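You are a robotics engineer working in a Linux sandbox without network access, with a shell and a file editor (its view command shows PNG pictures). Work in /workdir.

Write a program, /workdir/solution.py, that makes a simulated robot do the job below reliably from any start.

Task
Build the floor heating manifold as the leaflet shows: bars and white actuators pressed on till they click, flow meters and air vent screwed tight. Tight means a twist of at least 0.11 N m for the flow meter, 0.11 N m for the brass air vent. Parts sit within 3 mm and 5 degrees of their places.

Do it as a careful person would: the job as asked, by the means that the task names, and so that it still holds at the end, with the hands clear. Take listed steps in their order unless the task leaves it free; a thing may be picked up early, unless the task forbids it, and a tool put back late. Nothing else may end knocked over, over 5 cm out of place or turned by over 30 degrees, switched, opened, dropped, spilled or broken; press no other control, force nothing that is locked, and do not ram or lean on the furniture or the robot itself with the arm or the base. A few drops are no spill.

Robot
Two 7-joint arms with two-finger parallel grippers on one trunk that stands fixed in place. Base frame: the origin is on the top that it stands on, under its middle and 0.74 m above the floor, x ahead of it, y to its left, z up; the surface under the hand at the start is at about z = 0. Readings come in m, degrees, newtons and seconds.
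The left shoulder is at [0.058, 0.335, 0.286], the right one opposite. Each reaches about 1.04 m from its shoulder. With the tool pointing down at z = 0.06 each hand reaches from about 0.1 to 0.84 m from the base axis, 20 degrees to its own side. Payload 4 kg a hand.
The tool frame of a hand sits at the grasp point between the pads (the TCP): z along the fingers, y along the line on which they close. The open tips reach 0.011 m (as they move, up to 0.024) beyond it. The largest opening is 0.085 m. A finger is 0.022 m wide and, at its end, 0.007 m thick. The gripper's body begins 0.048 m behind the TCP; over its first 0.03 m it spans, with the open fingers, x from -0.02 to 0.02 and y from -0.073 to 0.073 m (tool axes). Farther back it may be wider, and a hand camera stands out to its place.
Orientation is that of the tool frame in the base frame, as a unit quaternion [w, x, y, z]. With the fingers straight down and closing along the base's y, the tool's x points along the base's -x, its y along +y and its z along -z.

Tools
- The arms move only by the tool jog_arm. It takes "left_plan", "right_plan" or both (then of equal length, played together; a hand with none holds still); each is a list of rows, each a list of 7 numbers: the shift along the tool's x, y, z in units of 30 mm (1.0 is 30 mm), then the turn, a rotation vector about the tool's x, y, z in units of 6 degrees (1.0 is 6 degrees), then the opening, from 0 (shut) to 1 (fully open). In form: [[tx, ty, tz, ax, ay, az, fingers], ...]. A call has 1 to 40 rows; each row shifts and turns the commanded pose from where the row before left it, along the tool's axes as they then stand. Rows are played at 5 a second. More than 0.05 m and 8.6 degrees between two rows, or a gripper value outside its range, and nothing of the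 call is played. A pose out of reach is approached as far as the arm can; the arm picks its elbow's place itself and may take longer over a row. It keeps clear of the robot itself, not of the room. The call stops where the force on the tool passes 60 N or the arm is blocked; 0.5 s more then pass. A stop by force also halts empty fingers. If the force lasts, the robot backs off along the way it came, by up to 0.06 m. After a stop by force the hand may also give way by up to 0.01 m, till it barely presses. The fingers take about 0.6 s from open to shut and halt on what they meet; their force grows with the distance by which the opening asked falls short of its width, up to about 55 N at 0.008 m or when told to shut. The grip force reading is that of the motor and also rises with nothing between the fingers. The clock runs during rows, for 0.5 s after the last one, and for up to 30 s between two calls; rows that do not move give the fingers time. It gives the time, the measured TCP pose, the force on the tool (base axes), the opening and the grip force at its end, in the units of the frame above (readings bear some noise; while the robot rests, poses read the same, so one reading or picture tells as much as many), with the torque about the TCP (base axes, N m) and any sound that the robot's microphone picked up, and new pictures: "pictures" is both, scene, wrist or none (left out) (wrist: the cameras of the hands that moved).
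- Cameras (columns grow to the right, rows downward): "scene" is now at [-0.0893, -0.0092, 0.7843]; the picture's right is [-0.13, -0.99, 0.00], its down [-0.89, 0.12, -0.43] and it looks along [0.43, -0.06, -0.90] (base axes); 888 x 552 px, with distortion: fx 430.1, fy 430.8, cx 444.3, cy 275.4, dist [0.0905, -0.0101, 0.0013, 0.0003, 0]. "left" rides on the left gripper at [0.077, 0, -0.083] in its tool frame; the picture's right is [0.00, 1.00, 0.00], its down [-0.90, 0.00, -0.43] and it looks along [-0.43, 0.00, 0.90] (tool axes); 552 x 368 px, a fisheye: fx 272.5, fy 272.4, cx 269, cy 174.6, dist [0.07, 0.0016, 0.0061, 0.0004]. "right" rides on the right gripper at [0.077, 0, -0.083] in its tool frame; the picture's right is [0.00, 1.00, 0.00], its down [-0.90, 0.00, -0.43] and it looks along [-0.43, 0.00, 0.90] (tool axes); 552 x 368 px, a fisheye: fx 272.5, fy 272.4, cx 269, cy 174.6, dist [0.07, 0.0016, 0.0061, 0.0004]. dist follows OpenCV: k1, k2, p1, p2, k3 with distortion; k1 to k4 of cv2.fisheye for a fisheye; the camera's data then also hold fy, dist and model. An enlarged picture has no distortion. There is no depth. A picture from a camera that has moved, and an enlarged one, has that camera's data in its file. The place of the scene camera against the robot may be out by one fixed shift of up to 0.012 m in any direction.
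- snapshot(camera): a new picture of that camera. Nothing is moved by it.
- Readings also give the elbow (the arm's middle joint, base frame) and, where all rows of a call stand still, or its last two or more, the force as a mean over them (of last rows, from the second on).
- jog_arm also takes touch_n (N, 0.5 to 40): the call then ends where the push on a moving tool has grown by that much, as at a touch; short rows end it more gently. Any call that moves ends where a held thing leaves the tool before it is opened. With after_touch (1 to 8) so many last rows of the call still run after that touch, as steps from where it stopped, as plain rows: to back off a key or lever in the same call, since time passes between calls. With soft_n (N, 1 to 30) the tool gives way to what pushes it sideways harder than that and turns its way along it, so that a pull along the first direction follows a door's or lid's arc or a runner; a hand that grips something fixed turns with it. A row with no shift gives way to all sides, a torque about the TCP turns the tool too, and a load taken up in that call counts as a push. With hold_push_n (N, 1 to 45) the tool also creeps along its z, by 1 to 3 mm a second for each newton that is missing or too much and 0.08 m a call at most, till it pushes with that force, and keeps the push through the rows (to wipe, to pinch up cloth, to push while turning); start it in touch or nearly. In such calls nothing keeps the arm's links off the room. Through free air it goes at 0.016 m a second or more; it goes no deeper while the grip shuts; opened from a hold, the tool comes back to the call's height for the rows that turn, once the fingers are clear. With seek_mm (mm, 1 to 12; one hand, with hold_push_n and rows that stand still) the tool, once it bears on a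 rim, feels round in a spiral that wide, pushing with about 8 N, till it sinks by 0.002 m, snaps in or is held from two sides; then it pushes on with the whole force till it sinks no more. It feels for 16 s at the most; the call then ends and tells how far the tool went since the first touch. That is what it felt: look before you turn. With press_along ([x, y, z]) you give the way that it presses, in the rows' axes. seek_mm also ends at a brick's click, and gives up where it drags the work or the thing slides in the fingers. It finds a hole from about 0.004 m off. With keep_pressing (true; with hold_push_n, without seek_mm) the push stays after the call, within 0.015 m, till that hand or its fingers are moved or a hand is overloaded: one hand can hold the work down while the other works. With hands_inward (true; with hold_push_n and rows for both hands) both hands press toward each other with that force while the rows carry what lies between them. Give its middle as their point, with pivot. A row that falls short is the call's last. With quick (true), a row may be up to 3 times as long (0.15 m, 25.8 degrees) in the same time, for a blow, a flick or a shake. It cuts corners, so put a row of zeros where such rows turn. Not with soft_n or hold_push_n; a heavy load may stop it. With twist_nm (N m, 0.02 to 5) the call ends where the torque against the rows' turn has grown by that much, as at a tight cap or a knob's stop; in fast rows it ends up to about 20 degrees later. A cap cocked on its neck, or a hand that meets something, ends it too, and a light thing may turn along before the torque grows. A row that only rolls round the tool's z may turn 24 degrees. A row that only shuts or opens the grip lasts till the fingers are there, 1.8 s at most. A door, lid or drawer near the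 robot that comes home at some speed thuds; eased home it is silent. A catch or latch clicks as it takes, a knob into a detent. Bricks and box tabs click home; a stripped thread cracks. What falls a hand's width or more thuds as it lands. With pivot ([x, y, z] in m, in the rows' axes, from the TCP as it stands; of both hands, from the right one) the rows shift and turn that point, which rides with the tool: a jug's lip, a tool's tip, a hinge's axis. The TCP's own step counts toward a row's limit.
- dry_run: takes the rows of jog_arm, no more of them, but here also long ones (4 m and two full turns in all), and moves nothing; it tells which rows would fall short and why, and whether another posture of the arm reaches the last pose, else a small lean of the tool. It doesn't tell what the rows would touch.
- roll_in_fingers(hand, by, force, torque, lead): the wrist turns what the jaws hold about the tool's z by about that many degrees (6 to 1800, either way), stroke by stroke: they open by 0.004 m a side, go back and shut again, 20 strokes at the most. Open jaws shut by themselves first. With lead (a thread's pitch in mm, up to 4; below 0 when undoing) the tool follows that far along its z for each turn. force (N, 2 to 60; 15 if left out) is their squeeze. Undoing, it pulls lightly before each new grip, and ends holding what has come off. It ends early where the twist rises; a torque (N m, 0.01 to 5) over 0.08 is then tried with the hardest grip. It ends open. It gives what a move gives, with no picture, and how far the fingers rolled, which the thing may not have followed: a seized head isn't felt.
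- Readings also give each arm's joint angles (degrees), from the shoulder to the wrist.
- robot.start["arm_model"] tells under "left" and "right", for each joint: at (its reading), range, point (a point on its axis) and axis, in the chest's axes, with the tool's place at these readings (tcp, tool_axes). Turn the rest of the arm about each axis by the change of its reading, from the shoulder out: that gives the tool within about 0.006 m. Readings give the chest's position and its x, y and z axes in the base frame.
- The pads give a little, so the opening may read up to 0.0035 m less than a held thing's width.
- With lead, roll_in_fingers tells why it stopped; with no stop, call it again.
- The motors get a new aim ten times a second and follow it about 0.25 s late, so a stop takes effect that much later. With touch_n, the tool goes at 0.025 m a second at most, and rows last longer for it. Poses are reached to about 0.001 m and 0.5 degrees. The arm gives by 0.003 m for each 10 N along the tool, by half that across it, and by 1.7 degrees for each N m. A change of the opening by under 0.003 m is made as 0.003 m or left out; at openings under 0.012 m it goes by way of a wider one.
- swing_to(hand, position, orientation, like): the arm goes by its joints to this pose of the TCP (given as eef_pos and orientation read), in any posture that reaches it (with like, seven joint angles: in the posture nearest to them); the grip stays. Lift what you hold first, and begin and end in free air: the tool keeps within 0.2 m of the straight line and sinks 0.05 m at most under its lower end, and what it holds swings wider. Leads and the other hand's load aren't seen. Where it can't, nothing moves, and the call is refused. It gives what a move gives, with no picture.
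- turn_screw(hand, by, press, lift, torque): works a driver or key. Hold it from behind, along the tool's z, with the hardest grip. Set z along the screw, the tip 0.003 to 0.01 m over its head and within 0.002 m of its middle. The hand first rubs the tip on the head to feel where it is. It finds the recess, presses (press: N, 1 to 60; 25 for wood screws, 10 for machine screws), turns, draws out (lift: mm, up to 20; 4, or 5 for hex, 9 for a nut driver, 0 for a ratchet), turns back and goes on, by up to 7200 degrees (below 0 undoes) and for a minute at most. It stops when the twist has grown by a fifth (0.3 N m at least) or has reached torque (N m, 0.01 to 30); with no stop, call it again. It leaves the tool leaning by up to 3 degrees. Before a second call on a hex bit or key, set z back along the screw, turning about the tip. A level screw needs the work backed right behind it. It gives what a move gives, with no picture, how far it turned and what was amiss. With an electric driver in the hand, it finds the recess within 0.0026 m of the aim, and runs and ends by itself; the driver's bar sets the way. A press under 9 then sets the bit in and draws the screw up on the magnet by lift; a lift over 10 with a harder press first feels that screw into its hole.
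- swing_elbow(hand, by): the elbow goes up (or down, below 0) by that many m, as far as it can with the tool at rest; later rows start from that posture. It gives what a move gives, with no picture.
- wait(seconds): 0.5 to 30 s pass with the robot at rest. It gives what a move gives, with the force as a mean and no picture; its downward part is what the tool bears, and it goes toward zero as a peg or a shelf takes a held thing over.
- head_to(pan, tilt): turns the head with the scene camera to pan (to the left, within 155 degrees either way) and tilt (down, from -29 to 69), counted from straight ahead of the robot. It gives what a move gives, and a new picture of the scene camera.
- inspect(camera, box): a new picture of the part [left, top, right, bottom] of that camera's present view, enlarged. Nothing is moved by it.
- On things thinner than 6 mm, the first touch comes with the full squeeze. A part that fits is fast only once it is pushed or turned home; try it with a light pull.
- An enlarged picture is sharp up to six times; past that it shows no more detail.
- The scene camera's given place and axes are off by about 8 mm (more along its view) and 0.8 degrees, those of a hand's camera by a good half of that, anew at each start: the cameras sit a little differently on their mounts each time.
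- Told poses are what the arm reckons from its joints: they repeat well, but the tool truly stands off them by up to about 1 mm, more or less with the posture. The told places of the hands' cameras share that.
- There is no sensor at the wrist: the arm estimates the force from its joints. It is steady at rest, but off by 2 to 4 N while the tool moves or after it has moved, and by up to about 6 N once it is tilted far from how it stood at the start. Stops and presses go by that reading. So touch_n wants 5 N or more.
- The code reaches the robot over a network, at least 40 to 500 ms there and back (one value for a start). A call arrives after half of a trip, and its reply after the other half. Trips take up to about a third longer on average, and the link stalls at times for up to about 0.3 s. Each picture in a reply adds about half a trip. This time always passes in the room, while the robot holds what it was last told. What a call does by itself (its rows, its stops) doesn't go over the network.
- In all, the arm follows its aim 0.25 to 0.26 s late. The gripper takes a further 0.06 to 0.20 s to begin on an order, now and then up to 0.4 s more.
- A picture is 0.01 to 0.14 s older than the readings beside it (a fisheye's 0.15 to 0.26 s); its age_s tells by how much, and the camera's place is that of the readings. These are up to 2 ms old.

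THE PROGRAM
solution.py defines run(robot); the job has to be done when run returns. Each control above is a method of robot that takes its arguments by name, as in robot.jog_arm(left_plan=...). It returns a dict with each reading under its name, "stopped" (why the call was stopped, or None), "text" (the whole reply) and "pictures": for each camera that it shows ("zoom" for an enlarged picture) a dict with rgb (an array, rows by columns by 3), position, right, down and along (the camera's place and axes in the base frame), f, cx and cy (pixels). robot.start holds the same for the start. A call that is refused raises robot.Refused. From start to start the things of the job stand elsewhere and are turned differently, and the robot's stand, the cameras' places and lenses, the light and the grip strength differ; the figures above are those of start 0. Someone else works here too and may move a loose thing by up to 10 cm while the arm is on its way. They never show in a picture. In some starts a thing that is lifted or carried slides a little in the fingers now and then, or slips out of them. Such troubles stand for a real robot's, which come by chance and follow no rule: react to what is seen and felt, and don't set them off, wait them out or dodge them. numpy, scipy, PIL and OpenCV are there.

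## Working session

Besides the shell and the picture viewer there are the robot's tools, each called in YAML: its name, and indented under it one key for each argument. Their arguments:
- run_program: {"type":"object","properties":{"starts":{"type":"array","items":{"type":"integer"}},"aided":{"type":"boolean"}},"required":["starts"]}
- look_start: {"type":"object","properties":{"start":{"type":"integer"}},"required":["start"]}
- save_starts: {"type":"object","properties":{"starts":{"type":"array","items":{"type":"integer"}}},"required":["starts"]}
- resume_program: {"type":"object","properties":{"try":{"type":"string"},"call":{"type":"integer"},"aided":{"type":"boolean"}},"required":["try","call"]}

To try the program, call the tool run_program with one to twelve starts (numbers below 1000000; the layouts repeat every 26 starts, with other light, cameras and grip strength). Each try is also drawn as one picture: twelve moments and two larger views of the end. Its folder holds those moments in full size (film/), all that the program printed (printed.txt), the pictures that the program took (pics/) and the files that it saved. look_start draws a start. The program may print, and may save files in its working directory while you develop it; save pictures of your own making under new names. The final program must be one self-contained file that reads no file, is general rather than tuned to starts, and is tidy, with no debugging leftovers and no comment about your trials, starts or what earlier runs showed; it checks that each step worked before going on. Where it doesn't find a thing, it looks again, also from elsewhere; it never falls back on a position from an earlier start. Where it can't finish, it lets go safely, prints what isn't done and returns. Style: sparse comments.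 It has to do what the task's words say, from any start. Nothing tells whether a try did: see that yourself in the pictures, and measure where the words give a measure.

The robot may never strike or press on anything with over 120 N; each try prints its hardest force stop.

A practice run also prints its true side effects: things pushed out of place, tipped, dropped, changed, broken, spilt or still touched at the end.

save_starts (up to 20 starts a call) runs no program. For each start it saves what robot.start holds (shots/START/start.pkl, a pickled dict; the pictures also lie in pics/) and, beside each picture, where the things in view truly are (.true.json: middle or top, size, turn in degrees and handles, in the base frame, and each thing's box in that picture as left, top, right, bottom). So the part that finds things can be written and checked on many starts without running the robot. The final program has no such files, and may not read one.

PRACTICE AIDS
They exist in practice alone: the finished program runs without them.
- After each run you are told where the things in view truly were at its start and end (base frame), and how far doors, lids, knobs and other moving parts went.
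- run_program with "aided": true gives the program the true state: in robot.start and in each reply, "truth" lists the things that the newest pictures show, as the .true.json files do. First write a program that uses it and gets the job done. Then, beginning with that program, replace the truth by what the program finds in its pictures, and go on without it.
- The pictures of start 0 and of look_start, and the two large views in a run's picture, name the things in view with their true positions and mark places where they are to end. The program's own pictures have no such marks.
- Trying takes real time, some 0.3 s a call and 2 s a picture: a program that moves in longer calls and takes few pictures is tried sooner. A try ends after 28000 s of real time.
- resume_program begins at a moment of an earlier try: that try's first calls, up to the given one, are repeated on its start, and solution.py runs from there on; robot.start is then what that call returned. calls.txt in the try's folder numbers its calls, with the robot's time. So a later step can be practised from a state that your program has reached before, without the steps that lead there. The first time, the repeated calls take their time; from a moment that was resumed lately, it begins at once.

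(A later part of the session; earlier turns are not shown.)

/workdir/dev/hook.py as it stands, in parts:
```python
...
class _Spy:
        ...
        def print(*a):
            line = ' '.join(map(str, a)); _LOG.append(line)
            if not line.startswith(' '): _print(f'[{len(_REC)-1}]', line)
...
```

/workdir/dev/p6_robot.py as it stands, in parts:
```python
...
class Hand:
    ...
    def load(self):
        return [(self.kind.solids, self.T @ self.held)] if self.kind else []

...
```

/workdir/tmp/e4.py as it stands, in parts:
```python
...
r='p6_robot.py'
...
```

run_program:
  starts: [3,6,9,10,11,12,13,14,15,16]
  aided: true

```text
start 3: the program ran to its end; ended at 1810 s after 637 calls; force stops 0; side effects: none; picture: runs/018_start3/film.png
truly, at the start (base frame, m): red manifold bar middle [0.261, 0.029, 0.018], turned 10.0 degrees; blue manifold bar middle [0.317, -0.595, 0.018], turned -159.0 degrees; flow meter middle [0.438, -0.102, 0.012], turned -86.0 degrees; valve actuator middle [0.171, -0.104, 0.02], turned 107.0 degrees; flow meter middle [0.333, 0.155, 0.012], turned -15.0 degrees; valve actuator middle [0.242, -0.35, 0.02], turned -19.0 degrees; flow meter middle [0.463, 0.133, 0.012], turned -88.0 degrees; valve actuator middle [0.157, -0.397, 0.02], turned -17.0 degrees; brass air vent middle [0.246, 0.122, 0.015], turned -72.0 degrees; manifold leaflet middle [0.583, -0.222, 0.133], turned -89.0 degrees
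truly, at the end (base frame, m): red manifold bar middle [0.342, -0.171, 0.052], turned -90.0 degrees; blue manifold bar middle [0.248, -0.171, 0.052], turned -90.0 degrees; flow meter middle [0.342, -0.225, 0.095], turned -64.0 degrees; valve actuator middle [0.248, -0.125, 0.092], turned 108.0 degrees; flow meter middle [0.342, -0.175, 0.095], turned 150.0 degrees; valve actuator middle [0.248, -0.225, 0.092], turned 93.0 degrees; flow meter middle [0.342, -0.125, 0.095], turned -81.0 degrees; valve actuator middle [0.248, -0.175, 0.092], turned 67.0 degrees; brass air vent middle [0.342, -0.277, 0.094], turned -58.0 degrees
[217] flow meter: the flow meter slipped out of the fingers
[260] flow meter: the flow meter slipped out of the fingers
[337] flow meter: the flow meter slipped out of the fingers
[577] actuator: the actuator slipped out of the fingers
[637] The manifold is built.
[637] calls 637 cpu 180 wall 1952

start 6: the program ran to its end; ended at 1379 s after 490 calls; force stops 0; side effects: none; picture: runs/018_start6/film.png
truly, at the start (base frame, m): red manifold bar middle [0.335, 0.248, 0.018], turned 105.0 degrees; blue manifold bar middle [0.218, -0.548, 0.018], turned -17.0 degrees; flow meter middle [0.41, 0.024, 0.012], turned 136.0 degrees; valve actuator middle [0.339, -0.66, 0.02], turned -101.0 degrees; flow meter middle [0.063, 0.239, 0.012], turned -131.0 degrees; valve actuator middle [0.41, -0.488, 0.02], turned -56.0 degrees; flow meter middle [0.154, -0.074, 0.012], turned 111.0 degrees; valve actuator middle [0.313, -0.387, 0.02], turned 96.0 degrees; brass air vent middle [0.322, 0.078, 0.015], turned -154.0 degrees; manifold leaflet middle [0.596, -0.171, 0.133], turned -87.0 degrees
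truly, at the end (base frame, m): red manifold bar middle [0.342, -0.171, 0.052], turned -90.0 degrees; blue manifold bar middle [0.248, -0.171, 0.052], turned -90.0 degrees; flow meter middle [0.342, -0.175, 0.095], turned -88.0 degrees; valve actuator middle [0.248, -0.225, 0.092], turned 61.0 degrees; flow meter middle [0.342, -0.125, 0.095], turned -46.0 degrees; valve actuator middle [0.248, -0.125, 0.092], turned 91.0 degrees; flow meter middle [0.342, -0.225, 0.095], turned -15.0 degrees; valve actuator middle [0.248, -0.175, 0.092], turned 92.0 degrees; brass air vent middle [0.342, -0.277, 0.094], turned -13.0 degrees
[360] air vent: the right hand did not get through: out of reach
[490] The manifold is built.
[490] calls 490 cpu 146 wall 1577

start 9: the program ran to its end; ended at 5289 s after 1215 calls; force stops 0; side effects: none; picture: runs/018_start9/film.png
truly, at the start (base frame, m): red manifold bar middle [0.364, 0.116, 0.03], turned -95.0 degrees; blue manifold bar middle [0.233, -0.564, 0.018], turned -172.0 degrees; flow meter middle [0.436, 0.155, 0.012], turned 134.0 degrees; valve actuator middle [0.435, -0.259, 0.02], turned 94.0 degrees; flow meter middle [0.415, 0.344, 0.012], turned 72.0 degrees; valve actuator middle [0.522, -0.363, 0.02], turned -67.0 degrees; flow meter middle [0.162, 0.12, 0.012], turned -147.0 degrees; valve actuator middle [0.142, -0.225, 0.02], turned 92.0 degrees; brass air vent middle [0.19, -0.011, 0.015], turned 119.0 degrees; manifold leaflet middle [0.585, -0.081, 0.133], turned -91.0 degrees
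truly, at the end (base frame, m): red manifold bar middle [0.342, -0.171, 0.052], turned -90.0 degrees; blue manifold bar middle [0.248, -0.171, 0.052], turned -90.0 degrees; flow meter middle [0.342, -0.125, 0.095], turned 14.0 degrees; valve actuator middle [0.248, -0.175, 0.092], turned 120.0 degrees; flow meter middle [0.342, -0.175, 0.095], turned -145.0 degrees; valve actuator middle [0.248, -0.125, 0.092], turned 151.0 degrees; flow meter middle [0.342, -0.225, 0.095], turned 33.0 degrees; valve actuator middle [0.248, -0.225, 0.092], turned 59.0 degrees; brass air vent middle [0.342, -0.277, 0.094], turned -91.0 degrees
[212] red bar: no way was found for the left hand
[398] red bar: no way was found for the left hand
[594] red bar: no way was found for the left hand
[939] air vent: no way was found for the left hand
[978] air vent: no way was found for the left hand
[1012] air vent: no way was found for the left hand
[1215] The manifold is built.
[1215] calls 1215 cpu 2846 wall 7940

start 10: the program ran to its end; ended at 1706 s after 579 calls; force stops 0; side effects: mf meter0 on the floor; picture: runs/018_start10/film.png
truly, at the start (base frame, m): red manifold bar middle [0.369, 0.151, 0.018], turned 101.0 degrees; blue manifold bar middle [0.423, -0.566, 0.018], turned -52.0 degrees; flow meter middle [0.193, 0.071, 0.012], turned 37.0 degrees; flow meter middle [0.555, 0.139, 0.012], turned 74.0 degrees; valve actuator middle [0.22, -0.352, 0.02], turned -57.0 degrees; flow meter middle [0.144, 0.159, 0.012], turned -114.0 degrees; valve actuator middle [0.182, -0.627, 0.02], turned -83.0 degrees; brass air vent middle [0.28, 0.167, 0.015], turned -71.0 degrees; water pump pliers middle [0.66, -0.611, 0.008], turned -76.0 degrees
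truly, at the end (base frame, m): red manifold bar middle [0.342, -0.171, 0.052], turned -90.0 degrees; blue manifold bar middle [0.248, -0.171, 0.052], turned -90.0 degrees; valve actuator middle [0.082, -0.521, 0.02], turned -143.0 degrees; flow meter middle [0.342, -0.175, 0.095], turned -144.0 degrees; valve actuator middle [0.22, -0.352, 0.02], turned -57.0 degrees; flow meter middle [0.342, -0.125, 0.095], turned -57.0 degrees; valve actuator middle [0.182, -0.627, 0.02], turned -83.0 degrees; brass air vent middle [0.28, 0.167, 0.015], turned -71.0 degrees
[95] blue bar: the blue bar slipped out of the fingers
[111] blue bar: the blue bar slipped out of the fingers
[215] flow meter: the flow meter slipped out of the fingers
[350] flow meter: no way was found for the left hand
[389] flow meter: no way was found for the left hand
[424] flow meter: no way was found for the left hand
[464] flow meter: no way was found for the left hand
[503] flow meter: no way was found for the left hand
[540] flow meter: no way was found for the left hand
[579] flow meter: no way was found for the left hand
[579] flow meter: no way was found for the left hand
[579] clearing the hands: no way was found for the left hand
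[579] clearing the hands: no way was found for the left hand
[579] clearing the hands: no way was found for the left hand
[579] clearing the hands: no way was found for the left hand
[579] Not fitted: flow meter, air vent, actuator, actuator, actuator
[579] calls 579 cpu 282 wall 1874

start 11: the program ran to its end; ended at 3910 s after 1255 calls; force stops 0; side effects: none; picture: runs/018_start11/film.png
truly, at the start (base frame, m): red manifold bar middle [0.419, 0.326, 0.018], turned -62.0 degrees; blue manifold bar middle [0.409, -0.385, 0.03], turned -90.0 degrees; flow meter middle [0.205, 0.326, 0.012], turned -169.0 degrees; valve actuator middle [0.278, -0.421, 0.02], turned 143.0 degrees; flow meter middle [0.332, 0.156, 0.012], turned -4.0 degrees; valve actuator middle [0.165, -0.167, 0.02], turned -155.0 degrees; flow meter middle [0.194, 0.39, 0.012], turned -97.0 degrees; valve actuator middle [0.093, -0.487, 0.02], turned 15.0 degrees; brass air vent middle [0.13, 0.187, 0.015], turned 33.0 degrees; manifold leaflet middle [0.559, -0.124, 0.133], turned -92.0 degrees
truly, at the end (base frame, m): red manifold bar middle [0.342, -0.071, 0.052], turned -90.0 degrees; blue manifold bar middle [0.248, -0.071, 0.052], turned -90.0 degrees; flow meter middle [0.342, -0.025, 0.095], turned 31.0 degrees; valve actuator middle [0.248, -0.075, 0.092], turned -74.0 degrees; flow meter middle [0.342, -0.125, 0.095], turned 33.0 degrees; valve actuator middle [0.248, -0.125, 0.092], turned 142.0 degrees; flow meter middle [0.342, -0.075, 0.095], turned 32.0 degrees; valve actuator middle [0.248, -0.025, 0.092], turned -32.0 degrees; brass air vent middle [0.342, -0.177, 0.094], turned 31.0 degrees
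[49] red bar: the red bar slipped out of the fingers
[303] blue bar: no blue bar is to be found
[488] blue bar: no blue bar is to be found
[668] blue bar: no blue bar is to be found
[1096] actuator: the actuator slipped out of the fingers
[1159] actuator: the actuator slipped out of the fingers
[1255] The manifold is built.
[1255] calls 1255 cpu 1683 wall 5980

start 12: the program ran to its end; ended at 1257 s after 387 calls; force stops 0; side effects: none; picture: runs/018_start12/film.png
truly, at the start (base frame, m): red manifold bar middle [0.38, 0.114, 0.018], turned 178.0 degrees; blue manifold bar middle [0.29, -0.476, 0.018], turned -91.0 degrees; flow meter middle [0.129, 0.028, 0.012], turned -120.0 degrees; valve actuator middle [0.173, -0.279, 0.02], turned 161.0 degrees; flow meter middle [0.187, 0.116, 0.012], turned 160.0 degrees; valve actuator middle [0.281, -0.672, 0.02], turned 68.0 degrees; flow meter middle [0.119, 0.198, 0.012], turned 104.0 degrees; valve actuator middle [0.195, -0.498, 0.02], turned 151.0 degrees; brass air vent middle [0.23, 0.002, 0.015], turned -34.0 degrees; manifold leaflet middle [0.565, -0.223, 0.133], turned -79.0 degrees
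truly, at the end (base frame, m): red manifold bar middle [0.342, -0.171, 0.052], turned -90.0 degrees; blue manifold bar middle [0.248, -0.171, 0.052], turned -90.0 degrees; flow meter middle [0.342, -0.225, 0.095], turned 33.0 degrees; valve actuator middle [0.173, -0.279, 0.02], turned 161.0 degrees; flow meter middle [0.342, -0.125, 0.095], turned -57.0 degrees; valve actuator middle [0.281, -0.672, 0.02], turned 68.0 degrees; flow meter middle [0.342, -0.175, 0.095], turned 33.0 degrees; valve actuator middle [0.195, -0.498, 0.02], turned 151.0 degrees; brass air vent middle [0.23, 0.002, 0.015], turned -34.0 degrees
[340] air vent: no air vent is to be found
[387] air vent: no way was found for the left hand
[387] air vent: no way was found for the left hand
[387] air vent: no way was found for the left hand
[387] air vent: no way was found for the left hand
[387] air vent: no way was found for the left hand
[387] air vent: no way was found for the left hand
[387] air vent: no way was found for the left hand
[387] clearing the hands: no way was found for the left hand
[387] clearing the hands: no way was found for the left hand
[387] clearing the hands: no way was found for the left hand
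[387] clearing the hands: no way was found for the left hand
[387] Not fitted: air vent, actuator, actuator, actuator
[387] calls 387 cpu 145 wall 1390

start 13: the program ran to its end; ended at 1605 s after 491 calls; force stops 0; side effects: none; picture: runs/018_start13/film.png
truly, at the start (base frame, m): red manifold bar middle [0.473, 0.104, 0.018], turned -174.0 degrees; blue manifold bar middle [0.341, -0.572, 0.018], turned -106.0 degrees; flow meter middle [0.445, 0.238, 0.012], turned 22.0 degrees; valve actuator middle [0.194, -0.377, 0.02], turned -93.0 degrees; flow meter middle [0.202, 0.062, 0.012], turned -68.0 degrees; valve actuator middle [0.155, -0.473, 0.02], turned 123.0 degrees; flow meter middle [0.077, 0.178, 0.012], turned 143.0 degrees; valve actuator middle [0.171, -0.277, 0.02], turned 149.0 degrees; brass air vent middle [0.441, -0.113, 0.015], turned -106.0 degrees; manifold leaflet middle [0.6, -0.244, 0.133], turned -84.0 degrees
truly, at the end (base frame, m): red manifold bar middle [0.342, -0.171, 0.052], turned -90.0 degrees; blue manifold bar middle [0.248, -0.171, 0.052], turned -90.0 degrees; flow meter middle [0.342, -0.175, 0.095], turned 173.0 degrees; valve actuator middle [0.248, -0.125, 0.092], turned 48.0 degrees; flow meter middle [0.342, -0.125, 0.095], turned -23.0 degrees; valve actuator middle [0.248, -0.225, 0.092], turned 132.0 degrees; flow meter middle [0.342, -0.225, 0.095], turned 33.0 degrees; valve actuator middle [0.248, -0.175, 0.092], turned 86.0 degrees; brass air vent middle [0.342, -0.277, 0.094], turned 61.0 degrees
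[386] actuator: the actuator is not where it was
[491] The manifold is built.
[491] calls 491 cpu 135 wall 1716

start 14: the program ran to its end; ended at 1466 s after 511 calls; force stops 0; side effects: none; picture: runs/018_start14/film.png
truly, at the start (base frame, m): red manifold bar middle [0.317, 0.412, 0.018], turned 81.0 degrees; blue manifold bar middle [0.422, -0.377, 0.018], turned 10.0 degrees; flow meter middle [0.369, 0.224, 0.012], turned -158.0 degrees; valve actuator middle [0.078, -0.192, 0.02], turned 50.0 degrees; flow meter middle [0.133, 0.154, 0.012], turned -62.0 degrees; valve actuator middle [0.232, -0.269, 0.02], turned 40.0 degrees; flow meter middle [0.146, 0.443, 0.012], turned -97.0 degrees; valve actuator middle [0.351, -0.242, 0.02], turned 66.0 degrees; brass air vent middle [0.414, -0.033, 0.015], turned 77.0 degrees; manifold leaflet middle [0.603, 0.018, 0.133], turned -84.0 degrees
truly, at the end (base frame, m): red manifold bar middle [0.342, 0.029, 0.052], turned -90.0 degrees; blue manifold bar middle [0.248, 0.029, 0.052], turned -90.0 degrees; flow meter middle [0.342, -0.025, 0.095], turned 123.0 degrees; valve actuator middle [0.248, -0.025, 0.092], turned -120.0 degrees; flow meter middle [0.342, 0.025, 0.095], turned 124.0 degrees; valve actuator middle [0.248, 0.075, 0.092], turned -127.0 degrees; flow meter middle [0.342, 0.075, 0.095], turned 75.0 degrees; valve actuator middle [0.248, 0.025, 0.092], turned -146.0 degrees; brass air vent middle [0.342, -0.077, 0.094], turned 133.0 degrees
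[404] actuator: the actuator has slid in the fingers
[414] actuator: the actuator has slid in the fingers
[511] The manifold is built.
[511] calls 511 cpu 149 wall 1611

start 15: the program ran to its end; ended at 2473 s after 866 calls; force stops 0; side effects: none; picture: runs/018_start15/film.png
truly, at the start (base frame, m): red manifold bar middle [0.417, 0.16, 0.018], turned -21.0 degrees; blue manifold bar middle [0.481, -0.551, 0.018], turned 100.0 degrees; flow meter middle [0.159, -0.098, 0.012], turned -107.0 degrees; valve actuator middle [0.176, -0.598, 0.02], turned -160.0 degrees; flow meter middle [0.298, 0.035, 0.012], turned -28.0 degrees; valve actuator middle [0.196, -0.489, 0.02], turned -67.0 degrees; flow meter middle [0.183, 0.148, 0.012], turned -108.0 degrees; valve actuator middle [0.187, -0.69, 0.02], turned 98.0 degrees; brass air vent middle [0.117, -0.001, 0.015], turned 117.0 degrees; manifold leaflet middle [0.606, -0.155, 0.133], turned -97.0 degrees
truly, at the end (base frame, m): red manifold bar middle [0.342, -0.171, 0.052], turned -90.0 degrees; blue manifold bar middle [0.248, -0.171, 0.052], turned -90.0 degrees; flow meter middle [0.342, -0.175, 0.095], turned 172.0 degrees; valve actuator middle [0.248, -0.175, 0.092], turned 64.0 degrees; flow meter middle [0.342, -0.225, 0.095], turned 120.0 degrees; valve actuator middle [0.248, -0.225, 0.092], turned -82.0 degrees; flow meter middle [0.342, -0.125, 0.095], turned -3.0 degrees; valve actuator middle [0.248, -0.125, 0.092], turned 2.0 degrees; brass air vent middle [0.342, -0.277, 0.094], turned -134.0 degrees
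[93] blue bar: the blue bar slipped out of the fingers
[115] blue bar: the blue bar slipped out of the fingers
[137] blue bar: the blue bar slipped out of the fingers
[305] flow meter: the flow meter slipped out of the fingers
[341] flow meter: the flow meter slipped out of the fingers
[423] air vent: the air vent is not where it was
[492] actuator: the actuator slipped out of the fingers
[511] actuator: the actuator slipped out of the fingers
[573] actuator: the actuator slipped out of the fingers
[593] actuator: the actuator slipped out of the fingers
[675] actuator: the actuator slipped out of the fingers
[742] actuator: no way was found for the left hand
[781] actuator: the right hand did not get through: out of reach
[809] actuator: the actuator slipped out of the fingers
[866] The manifold is built.
[866] calls 866 cpu 282 wall 2635

start 16: the program ran to its end; ended at 1442 s after 515 calls; force stops 0; side effects: none; picture: runs/018_start16/film.png
truly, at the start (base frame, m): red manifold bar middle [0.369, -0.118, 0.018], turned -86.0 degrees; blue manifold bar middle [0.256, -0.456, 0.018], turned 169.0 degrees; flow meter middle [0.27, 0.143, 0.012], turned 130.0 degrees; valve actuator middle [0.399, -0.59, 0.02], turned 64.0 degrees; flow meter middle [0.334, 0.239, 0.012], turned 12.0 degrees; valve actuator middle [0.025, -0.453, 0.02], turned -44.0 degrees; flow meter middle [0.248, 0.056, 0.012], turned -78.0 degrees; valve actuator middle [0.218, -0.688, 0.02], turned 100.0 degrees; brass air vent middle [0.015, 0.109, 0.015], turned -88.0 degrees; manifold leaflet middle [0.538, -0.152, 0.133], turned -93.0 degrees
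truly, at the end (base frame, m): red manifold bar middle [0.292, -0.221, 0.052], turned -90.0 degrees; blue manifold bar middle [0.198, -0.221, 0.052], turned -90.0 degrees; flow meter middle [0.292, -0.175, 0.095], turned -89.0 degrees; valve actuator middle [0.198, -0.225, 0.092], turned 120.0 degrees; flow meter middle [0.292, -0.275, 0.095], turned 31.0 degrees; valve actuator middle [0.198, -0.175, 0.092], turned -167.0 degrees; flow meter middle [0.292, -0.225, 0.095], turned 19.0 degrees; valve actuator middle [0.198, -0.275, 0.092], turned -120.0 degrees; brass air vent middle [0.292, -0.327, 0.094], turned -102.0 degrees
[515] The manifold is built.
[515] calls 515 cpu 140 wall 1613
```

```bash
cd /workdir && ls runs/018_start10 && grep -v "travel\|refit_board\|observe $\|stopped in row" runs/018_start10/log.txt | awk '/\[19[0-9]\]/{f=1} f' | head -70 | cut -c1-190
```

```text
calls.txt
film
film.png
log.txt
pics
printed.txt
rec.pkl
solution.py
      [192] refused swing_to it found no way there; nothing moved
      [194] refused swing_to it found no way there; nothing moved
  [204] 466s cpu 0.6 check_held right w 24.4 p [12.7 -0.3 12.7] axis [-57.2  -0.1   3.8] score 0.86 err [-0.3 -0.2  0.2] tilt 48.6/48
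  [211] 480s cpu 5.3 hand_over left w 15.6 p [-0.  0. 53.] axis [  0.   -0.  -57.3] at [340.6 158.2 157. ]
      [215] swing_to heard: thud, thud stopped (left hand): the held thing left the tool; the commanded pose is now the measured one
  [215] set_on FAILED the flow meter slipped out of the fingers
  [215] build FAILED the flow meter slipped out of the fingers
flow meter: the flow meter slipped out of the fingers
      [216] jog_arm heard: thud, thud
  [221] 503s cpu 0.6 on_seat NONE
        air vent 0.55  [280.5 164.8  14.7] err [ 0.5 -2.2 -0.3] tilt 88.0/88
        flow meter 0.92 close [143.2 158.1  11.5] err [-0.8 -0.9 -0.5] tilt 97.5/98
        air vent 0.55  [280.5 164.8  14.7] err [ 0.5 -2.2 -0.3] tilt 88.0/88
  [237] 541s cpu 0.2 approach flow meter err [-0.4  0.2 -0.5] tilt 97.5/98 F [ 1.  -2.5  0.8]
  [239] 546s cpu 1.4 grip right w 24.8 p [12.   0.  14.6] axis [-57.3  -0.   -0. ]
  [242] 548s cpu 0.3 check_held right w 24.8 p [10.4 -0.1 14.8] axis [-57.3  -0.2  -0.5] score 0.94 err [-0.3 -0.2 -0.6] tilt 97.0/97
  [246] 561s cpu 0.3 check_held right w 24.8 p [10.   0.  15.4] axis [-57.3  -0.1  -0.5] score 0.93 err [0.6 2.1 0.4] tilt 44.7/45
  [251] 566s cpu 0.6 check_held right w 24.8 p [10.8 -0.1 14.1] axis [-57.3  -0.4   0.3] score 0.94 err [0.4 1.  0.4] tilt 45.6/45
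  [259] 584s cpu 4.5 hand_over left w 16.0 p [ 0. -0. 53.] axis [ -0.    0.  -57.3] at [356.9 155.3 158.8]
  [261] 589s cpu 0.3 check_held left w 16.0 p [-0.2  0.1 53.6] axis [ -0.1   0.1 -57.3] score 0.69 err [-0.5 -0.9 -0. ] tilt 0.1/0
  [263] 591s cpu 0.3 check_held left w 16.0 p [-0.3  0.1 53.8] axis [ -0.1   0.  -57.3] score 0.78 err [-0.3 -0.8  0.2] tilt 0.2/0
  [265] 595s cpu 1.3 set_on left over seat [-0.1 -0.1  5.5] F [-0.3 -1.2  0.5] q [57. 40. -1. 82.  1. 57.  1.]
  [269] 606s cpu 0.0 start_thread [-0.5  0.6 60.4] q [56. 40. -4. 83.  3. 57. -0.]
      [270] roll_in_fingers fingers rolled: 720.0
      [271] roll_in_fingers fingers rolled: 383.0 stopped: the twist at the wrist rose to the torque asked for
  [271] 704s cpu 0.0 tighten [ 341.5 -125.3  121.5] q [ 46.  42. -21.  83.  16.  58.  32.]
  [273] 707s cpu 11.4 build ======== flow meter DONE rolled 1103.0
        flow meter 0.96 close [555.4 138.4  11.5] err [ 0.4 -0.6 -0.5] tilt 97.5/98
  [282] 724s cpu 0.2 approach flow meter err [ 0.7  0.  -0.5] tilt 97.5/98 F [-0.6 -0.2 -0.3]
  [284] 728s cpu 1.2 grip left w 24.8 p [12.   0.  14.6] axis [-57.3  -0.   -0. ]
  [287] 730s cpu 0.3 check_held left w 24.8 p [11.8  0.1 15. ] axis [-57.3   0.   -0.3] score 0.96 err [ 0.2 -0.2 -0.1] tilt 97.1/97
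  [290] 741s cpu 0.3 check_held left w 24.8 p [11.7  0.1 15.2] axis [-57.3   0.   -0.4] score 0.78 err [-0.2 -0.7  0. ] tilt 29.8/30
  [295] 748s cpu 0.5 check_held left w 24.8 p [12.4 -0.1 14.2] axis [-57.3  -0.6  -0.5] score 0.78 err [-0.1  0.7  0.2] tilt 29.8/30
  [301] 759s cpu 4.1 hand_over right w 16.0 p [-0. -0. 53.] axis [  0.    0.  -57.3] at [326.7  90.4 167.4]
  [303] 763s cpu 0.3 check_held right w 16.0 p [-1.  -0.2 52.8] axis [ -0.4   0.1 -57.3] score 0.67 err [-0.  -0.2 -0.7] tilt 0.4/0
  [305] 765s cpu 0.3 check_held right w 16.0 p [-1.1 -0.2 52.7] axis [ -0.1   0.1 -57.3] score 0.71 err [-0.1  0.2  0.1] tilt 0.4/0
  [307] 769s cpu 1.2 set_on right over seat [-0.2 -0.1  5.8] F [-0.6 -2.  -0.4] q [ 30.  18.   2. 124.  -1.  37.   2.]
  [311] 780s cpu 0.0 start_thread [-0.5  0.2 59.5] q [ 29.  18.   0. 124.   0.  38.   1.]
      [312] roll_in_fingers fingers rolled: 720.0
      [313] roll_in_fingers fingers rolled: 382.0 stopped: the twist at the wrist rose to the torque asked for
  [313] 871s cpu 0.1 tighten [ 342.1 -174.4  121.1] q [  76.   31.   66.  126.  -39.   48. -118.]
  [315] 877s cpu 8.6 build ======== flow meter DONE rolled 1102.0
        air vent 0.59  [278.7 167.2  14.7] err [-1.3  0.2 -0.3] tilt 88.0/88
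        actuator 0.51  [ 219.5 -352.    20. ] err [-0.5 -0.   0. ] tilt 90.0/90
        actuator 0.38  [ 272.3 -732.9   20. ] err [  90.3 -105.9    0. ] tilt 90.0/90
        actuator 1.47  [  81.5 -522.6   20. ] err [-0.5 -1.6  0. ] tilt 90.0/90
        actuator 0.43  [ 181.8 -628.1   20. ] err [-0.2 -1.1  0. ] tilt 90.0/90
        actuator 0.38  [ 182.5 -629.    20. ] err [ 0.5 -2.   0. ] tilt 90.0/90
        actuator 0.43  [ 213.9 -343.7   20. ] err [-6.1  8.3  0. ] tilt 90.0/90
        air vent 0.49  [276.3 163.7  14.7] err [-3.7 -3.3 -0.3] tilt 88.0/88
        actuator 0.46  [  81.2 -522.3   20. ] err [-0.8 -1.3  0. ] tilt 90.0/90
        actuator 0.29  [ 181.5 -629.1   20. ] err [-0.5 -2.1  0. ] tilt 90.0/90
  [350] build FAILED no way was found for the left hand
flow meter: no way was found for the left hand
        air vent 0.57  [279.  167.4  14.7] err [-1.   0.4 -0.3] tilt 88.0/88
        actuator 0.52  [ 219.5 -352.1   20. ] err [-0.5 -0.1  0. ] tilt 90.0/90
        actuator 0.46  [  81.2 -522.3   20. ] err [-0.8 -1.3  0. ] tilt 90.0/90
        actuator 0.26  [ 646.5 -381.    20. ] err [426.5 -29.    0. ] tilt 90.0/90
        actuator 0.29  [ 181.5 -629.1   20. ] err [-0.5 -2.1  0. ] tilt 90.0/90
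        actuator 0.34  [ 181.2 -626.5   20. ] err [-0.8  0.5  0. ] tilt 90.0/90
        actuator 0.42  [  82.3 -520.6   20. ] err [0.3 0.4 0. ] tilt 90.0/90
        air vent 0.71  [281.9 165.2  14.7] err [ 1.9 -1.8 -0.3] tilt 88.0/88
        actuator 0.35  [ 223.1 -359.9   20. ] err [ 3.1 -7.9  0. ] tilt 90.0/90
        air vent 0.71  [281.9 165.2  14.7] err [ 1.9 -1.8 -0.3] tilt 88.0/88
        actuator 0.42  [  82.3 -520.6   20. ] err [0.3 0.4 0. ] tilt 90.0/90
  [389] build FAILED no way was found for the left hand
flow meter: no way was found for the left hand
        air vent 0.57  [279.  167.4  14.7] err [-1.   0.4 -0.3] tilt 88.0/88
        actuator 0.52  [ 219.5 -352.1   20. ] err [-0.5 -0.1  0. ] tilt 90.0/90
        actuator 0.44  [ 182.1 -618.5   20. ] err [0.1 8.5 0. ] tilt 90.0/90
```

```bash
cd /workdir && head -22 runs/018_start12/log.txt | cut -c1-170; grep -v "travel\|refit_board\|observe $\|stopped in row" runs/018_start12/log.txt | awk '/\[2[89][0-9]\]/{f=1} f' | head -70 | cut -c1-190
```

```text
  [9] 21s cpu 0.1 travel left [399.8 319.9 660.1] z [ 7.1 -0.  -7. ] q [  4. -18.   0.  70.   3.  82.  -4.] cost 0.49 n 46
  [12] 31s cpu 0.0 travel right [ 399.9 -320.1  659.4] z [ 7.1 -0.  -7.1] q [  4. -18.  -0.  70.   3.  83.  -3.] cost 0.48 n 81
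  [14] 33s cpu 9.0 survey_room edge 0.4200000000000001 board [ 281.8 -175.     0. ] leaflet [ 455.7 -244.2    0.9]
  [15] 46s cpu 0.0 travel left [ 263.8 -104.1  256. ] z [ 0.4 -3.  -9.5] q [ 60.  15.  -1. 101.  -8.  47. -58.] cost 0.19 n 260
  [18] 54s cpu 0.0 travel left [ 315.8 -195.4  150.7] z [-1.7 -0.9 -9.8] q [  58.   45.    1.   69.  -13.   68. -142.] cost 0.29 n 312
  [23] 71s cpu 0.1 travel left [ 311.5 -175.4  153.6] z [ 1.4 -0.  -9.9] q [ 66.  40.  -2.  78.  10.  59. 107.] cost 0.84 n 414
  [25] 76s cpu 0.0 travel left [ 375.6 -116.2  246. ] z [-3.4 -2.1 -9.2] q [ 41.  39.  -1.  66. -22.  82.  50.] cost 0.22 n 371
  [26] 76s cpu 3.0 calibrate left [ 1.1 -2.2  4.4] [ 2.4 -2.2  6.7]/10 board [ 295.5 -175.1    0. ] -0.21
  [27] 81s cpu 0.0 travel left [399.2 320.  660.6] z [ 7.1 -0.  -7. ] q [  5. -18.   0.  70.   3.  82.  -4.] cost 0.00 n 1
  [28] 84s cpu 0.0 travel right [ 321.1 -175.8  265. ] z [-1.4  0.  -9.9] q [ 26.   8.  -1. 107.  -4.  72. -25.] cost 0.12 n 415
  [31] 91s cpu 0.0 travel right [ 317.  -195.9  149.6] z [-1.7 -0.9 -9.8] q [ 25.  19.  -3. 118.   1.  54.  61.] cost 0.29 n 452
  [33] 97s cpu 0.0 travel right [ 331.3 -139.4  142.4] z [-0.4 -2.9 -9.6] q [ 46.  26.   1. 111.  12.  58. 126.] cost 0.23 n 500
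  [38] 114s cpu 0.1 travel right [ 335.4 -189.8  262.6] z [-1.7  1.  -9.8] q [  20.    9.    2.  107.   -9.   72. -104.] cost 0.77 n 454
  [39] 114s cpu 3.1 calibrate right [2.5 3.6 0.5] [-2.7  2.6  3.1]/10 board [ 294.8 -174.9    0. ] -0.08
  [41] 122s cpu 0.0 travel right [ 400.9 -319.7  659.8] z [ 7.1 -0.  -7.1] q [  5. -18.   0.  70.   4.  82.  -4.] cost 0.00 n 1
  [42] 122s cpu 9.8 observe 
        red bar 0.79  [382.9 110.   17.1] err [ 2.9 -4.1 -1. ] tilt 80.0/80
        blue bar 0.56  [ 288.1 -473.2   17.1] err [-1.8  2.8 -1. ] tilt 80.0/80
        flow meter 0.76  [131.7  26.4  11.5] err [ 2.7 -1.6 -0.5] tilt 97.5/98
        flow meter 0.73  [189.2 112.7  11.5] err [ 2.2 -3.3 -0.5] tilt 97.5/98
        flow meter 0.57  [122.6 195.4  11.5] err [ 3.6 -2.6 -0.5] tilt 97.5/98
        actuator 0.46  [ 173.4 -277.9   20. ] err [0.4 1.1 0. ] tilt 90.0/90
  [280] 860s cpu 0.3 check_held left w 16.1 p [-1.7  0.  54.7] axis [  0.8   0.1 -57.3] score 0.77 err [0.5 0.4 0.3] tilt 0.7/0
  [282] 862s cpu 0.3 check_held left w 16.1 p [-2.2  0.2 55.3] axis [  0.8   0.  -57.3] score 0.73 err [ 0.2 -0.6  0.6] tilt 0.3/0
  [284] 866s cpu 1.3 set_on left over seat [ 0.1 -0.4  6. ] F [-0.8 -0.5  2.8] q [ 63.  52.   0.  59.   1.  70. -93.]
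  [288] 878s cpu 0.0 start_thread [ 0.2  0.  62.9] q [ 64.  51.   2.  60.  -2.  69. -92.]
      [289] roll_in_fingers fingers rolled: 720.0
      [290] roll_in_fingers fingers rolled: 386.0 stopped: the twist at the wrist rose to the torque asked for
  [290] 968s cpu 0.0 tighten [ 342.  -225.2  123.4] q [ 53.  54. -24.  60.  21.  70.  58.]
  [292] 975s cpu 9.7 build ======== flow meter DONE rolled 1106.0
        actuator 0.45  [ 173.3 -277.9   20. ] err [0.3 1.1 0. ] tilt 90.0/90
        actuator 0.42  [ 277.6 -669.9   20. ] err [-3.4  2.1  0. ] tilt 90.0/90
        actuator 0.68 close [ 194.7 -498.1   20. ] err [-0.3 -0.1  0. ] tilt 90.0/90
        actuator 0.65  [ 280.9 -672.4   20. ] err [-0.1 -0.4  0. ] tilt 90.0/90
        actuator 0.68 close [ 194.7 -498.1   20. ] err [-0.3 -0.1  0. ] tilt 90.0/90
        actuator 0.45  [ 173.4 -278.    20. ] err [0.4 1.  0. ] tilt 90.0/90
        actuator 0.39  [ 277.  -670.6   20. ] err [-4.   1.4  0. ] tilt 90.0/90
        actuator 0.39  [ 195.6 -498.    20. ] err [ 0.6 -0.   0. ] tilt 90.0/90
        actuator 0.45  [ 173.3 -277.9   20. ] err [0.3 1.1 0. ] tilt 90.0/90
        actuator 0.37  [ 269.8 -670.2   20. ] err [-11.2   1.8  -0. ] tilt 90.0/90
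        actuator 0.39  [ 195.6 -498.    20. ] err [ 0.6 -0.   0. ] tilt 90.0/90
  [340] build FAILED no air vent is to be found
air vent: no air vent is to be found
        actuator 0.45  [ 173.3 -278.1   20. ] err [0.3 0.9 0. ] tilt 90.0/90
        actuator 0.39  [ 276.9 -670.6   20. ] err [-4.1  1.4  0. ] tilt 90.0/90
        actuator 0.39  [ 195.6 -498.    20. ] err [ 0.6 -0.   0. ] tilt 90.0/90
        actuator 0.31  [  95.9 -783.    20. ] err [-185.1 -111.     0. ] tilt 90.0/90
        actuator 0.43  [ 171.2 -277.7   20. ] err [-1.8  1.3 -0. ] tilt 90.0/90
  [387] build FAILED no way was found for the left hand
air vent: no way was found for the left hand
  [387] build FAILED no way was found for the left hand
air vent: no way was found for the left hand
  [387] build FAILED no way was found for the left hand
air vent: no way was found for the left hand
  [387] build FAILED no way was found for the left hand
air vent: no way was found for the left hand
  [387] build FAILED no way was found for the left hand
air vent: no way was found for the left hand
  [387] build FAILED no way was found for the left hand
air vent: no way was found for the left hand
  [387] build FAILED no way was found for the left hand
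air vent: no way was found for the left hand
clearing the hands: no way was found for the left hand
clearing the hands: no way was found for the left hand
clearing the hands: no way was found for the left hand
clearing the hands: no way was found for the left hand
Not fitted: air vent, actuator, actuator, actuator
calls 387 cpu 145 wall 1390
```

```bash
cd /workdir && cat tmp/rec.py; python3 tmp/rec.py 018_start10 208 217 | cut -c1-260; grep "travel" runs/018_start10/log.txt | awk '/\[3[34][0-9]\]/' | cut -c1-170; echo; grep "travel" runs/018_start12/log.txt | tail -4 | cut -c1-170; tail -30 runs/018_start12/log.txt | grep -v "no way" | cut -c1-170 | tail
```

```text
import sys,pickle,glob,numpy as np
np.set_printoptions(suppress=True,precision=1,linewidth=200)
rec=pickle.load(open(glob.glob(f'/workdir/runs/{sys.argv[1]}*')[0]+'/rec.pkl','rb'));rec=rec[0] if isinstance(rec,tuple) else rec
for i in range(int(sys.argv[2]),int(sys.argv[3])+1):
    n,k,r=rec[i]
    h=k.get('hand') or k.get('camera') or ('left' if 'left_plan' in k else 'right')
    if isinstance(r,str) or h+'_eef_pos' not in r: print(i,n,h,r if isinstance(r,str) else '');continue
    rows=k.get(h+'_plan');d=np.sum(rows,0)[:6]*([30]*3+[6]*3) if rows else ''
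    print(i,n,h,rows and len(rows),d,rows and round(rows[-1][6]*85,1),{a:b for a,b in k.items() if a in('touch_n','hold_push_n','by')},'->',r['time_s'],np.array(r[h+'_eef_pos'])*1000,'F',r[h+'_wrist_force'],r.get(h+'_mean force',''),'w',r[h+'_grip_width'],[l[:150] for l in r['text'].split('\n') if not l.startswith(('left_','right_','chest','head','time')) and 'joints allow' not in l])
208 jog_arm right 1 [0. 0. 0. 0. 0. 0.] 38.4 {} -> 472.9 [340.  119.2 139.8] F [0.2, -0.6, -0.6] [0.37, -0.47, -0.55] w 0.0388 []
209 jog_arm right 4 [ -0.1  -0.1 -70.   -0.1   0.1   0. ] 38.4 {} -> 474.3 [339.6  69.6 189.9] F [-0.2, 0.5, -1.5]  w 0.0388 []
210 swing_to right None  None {} -> 477.3 [428.2 -21.5 425.8] F [1.0, 0.5, -1.8]  w 0.0388 []
211 swing_to right None  None {} -> 480.3 [ 399.6 -319.7  660.7] F [2.7, -1.3, 0.0]  w 0.0388 []
212 swing_to left None  None {} -> 482.9 [340.3 158.3 207.1] F [-0.1, -0.1, -2.9]  w 0.0156 []
213 swing_to left None  None {} -> 484.4 [340.8 158.1 277. ] F [0.2, 0.9, -3.0]  w 0.0156 []
214 swing_to left None  None {} -> 486.0 [340.3 158.3 377.5] F [-0.5, -0.7, -1.4]  w 0.0156 []
215 swing_to left None  None {} -> 487.5 [378.1 145.8 381.1] F [-0.5, -0.6, -0.3]  w 0.0 ['heard: thud, thud', 'stopped (left hand): the held thing left the tool; the commanded pose is now the measured one']
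216 jog_arm left 1 [0. 0. 0. 0. 0. 0.] 11.0 {} -> 488.5 [378.1 145.8 381. ] F [-0.6, -0.7, -0.3] [-0.55, -0.68, -0.29] w 0.0108 ['heard: thud, thud']
217 swing_to left None  None {} -> 492.2 [627.6 259.7 675.9] F [-1.3, -2.7, -1.5]  w 0.0108 []
  [330] 921s cpu 0.1 travel right [ 399.4 -319.2  660.9] z [ 7.1  0.  -7.1] q [  5. -18.   1.  70.   3.  83.  -4.] cost 0.00 n 1
  [332] 927s cpu 0.0 travel left [141.6 109.1 303.5] z [-1.5 -1.5 -9.8] q [ 52. -11.  -1. 118. -13.  72.  86.] cost 0.30 n 273
  [335] 935s cpu 0.1 travel left [400.2 320.4 660.6] z [ 7.   0.  -7.1] q [  6. -17.   1.  69.   4.  84.  -4.] cost 0.00 n 1
  [336] 938s cpu 0.0 travel right [ 241.9 -182.4  301.7] z [ 2.1  0.  -9.8] q [ 53. -16.   1. 122.  11.  67. -55.] cost 0.18 n 486
  [339] 946s cpu 0.1 travel right [ 539.3 -589.5  302.3] z [-1.5 -1.4 -9.8] q [ -22.   37.    0.   56.   11.   92. -112.] cost 0.26 n 659
  [342] 954s cpu 0.0 travel right [ 399.5 -319.5  660.4] z [ 7.1 -0.  -7. ] q [  5. -18.   0.  70.   4.  82.  -4.] cost 0.00 n 1
  [343] 957s cpu 0.0 travel left [442.2 219.9 303.1] z [ 2.1  0.  -9.8] q [ 15.   5.  -4. 103.   5.  61. -22.] cost 0.11 n 436
  [345] 961s cpu 0.0 travel left [399.9 320.  661.1] z [ 7.  -0.  -7.1] q [  5. -17.   0.  69.   3.  84.  -3.] cost 0.00 n 1
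  [347] 967s cpu 0.0 travel right [  39.7 -638.7  302.5] z [-1.4 -1.5 -9.8] q [-81.  -5.   4. 113.  10.  64. -54.] cost 0.31 n 618

  [387] travel FAILED no way was found for the left hand
  [387] travel FAILED no way was found for the left hand
  [387] travel FAILED no way was found for the left hand
  [387] travel FAILED no way was found for the left hand
Not fitted: air vent, actuator, actuator, actuator
calls 387 cpu 145 wall 1390
```

View /workdir/runs/018_start10/film.png

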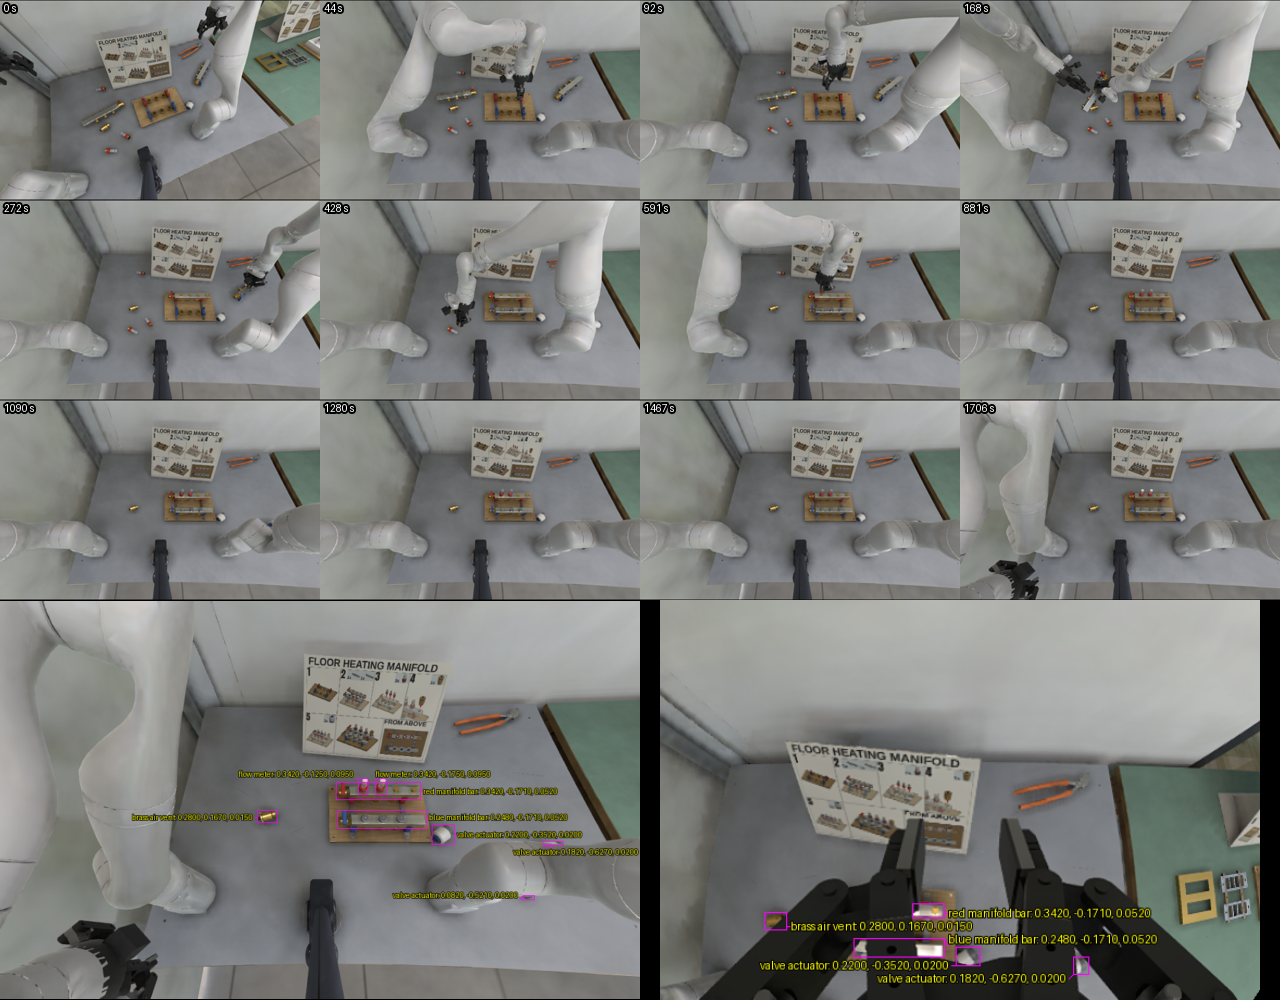

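```bash
cd /workdir && export OPENBLAS_NUM_THREADS=1 && cat > tmp/drops.py <<'E'
import sys,pickle,glob,numpy as np,re
np.set_printoptions(suppress=True,precision=0,linewidth=200)
for d in sorted(glob.glob(f'/workdir/runs/{sys.argv[1]}*')):
    log=open(d+'/log.txt').read()
    ev=[(int(a),b,c) for a,b,c in re.findall(r'\[(\d+)\] (\w+) FAILED the ([a-z ]+) slipped',log) if b!='build']
    if not ev: continue
    rec=pickle.load(open(d+'/rec.pkl','rb'))[0];seen=set()
    for n,where,kind in ev:
        if n in seen: continue
        seen.add(n);name,k,r=rec[n];h=k.get('hand') or ('left' if 'left_plan' in k else 'right');p=np.array(r[h+'_eef_pos'])
        key=kind.split()[0] if 'bar' in kind else kind.split()[-1]
        T=lambda i:[np.array(t['centre']) for t in rec[i][2].get('truth') or [] if key in t['name'] and 'leaf' not in t['name']] if not isinstance(rec[i][2],str) and rec[i][2].get('pictures') else []
        before=[c for i in range(n) for c in T(i) if c[2]<.035];gone=None
        lastpick=[c for i in range(max(0,n-60),n) for c in T(i)]
        new=None
        for i in range(n+1,min(len(rec),n+120)):
            for c in T(i):
                if all(np.linalg.norm(c-b)>.004 for b in before+lastpick) and new is None: new=c
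            if new is not None: break
        print(d[-7:],n,name,where,kind,h,'at',p*1000,'->',None if new is None else (new*1000,round(1000*np.linalg.norm((new-p)[:2]))))
E
python3 tmp/drops.py 018
```

```text
start10 215 swing_to travel flow meter left at [378. 146. 381.] -> (array([ 149.,  175., -728.]), 231)
start11 1096 swing_to travel actuator left at [291. 162. 136.] -> (array([312., 336.,  20.]), 176)
start11 1159 swing_to travel actuator right at [ 410. -272.  130.] -> (array([ 350., -325.,   20.]), 80)
start15 93 swing_to travel blue bar right at [ 469. -574.  358.] -> (array([ 420., -564.,   18.]), 50)
start15 115 swing_to travel blue bar right at [ 468. -468.  350.] -> (array([ 367., -572.,   18.]), 145)
start15 137 swing_to travel blue bar right at [ 387. -472.  185.] -> (array([ 413., -491.,   18.]), 32)
start15 305 swing_to travel flow meter left at [260. 110. 120.] -> (array([310., 102.,  12.]), 51)
start15 341 swing_to travel flow meter left at [398.  27. 158.] -> (array([ 430., -110.,   12.]), 141)
start15 492 swing_to travel actuator right at [400.  63. 184.] -> (array([467., 104.,  20.]), 79)
start15 573 swing_to travel actuator right at [348. 111. 141.] -> (array([432., 243.,  20.]), 157)
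start15 593 swing_to travel actuator left at [343. 211. 120.] -> (array([382.,  78.,  20.]), 138)
start15 675 swing_to travel actuator left at [332.  65. 202.] -> (array([125., 304.,  20.]), 316)
start15 809 swing_to travel actuator left at [227. 132. 106.] -> (array([107., -28.,  20.]), 200)
_start3 217 swing_to travel flow meter left at [383.  46. 160.] -> (array([471., -22.,  12.]), 111)
_start3 260 swing_to travel flow meter right at [344.  60. 187.] -> (array([249.,  -6.,  12.]), 116)
_start3 337 swing_to travel flow meter right at [394.  60. 112.] -> (array([493.,  46.,  12.]), 100)
_start3 577 swing_to travel actuator left at [362. 131. 199.] -> (array([250., 285.,  20.]), 190)
```

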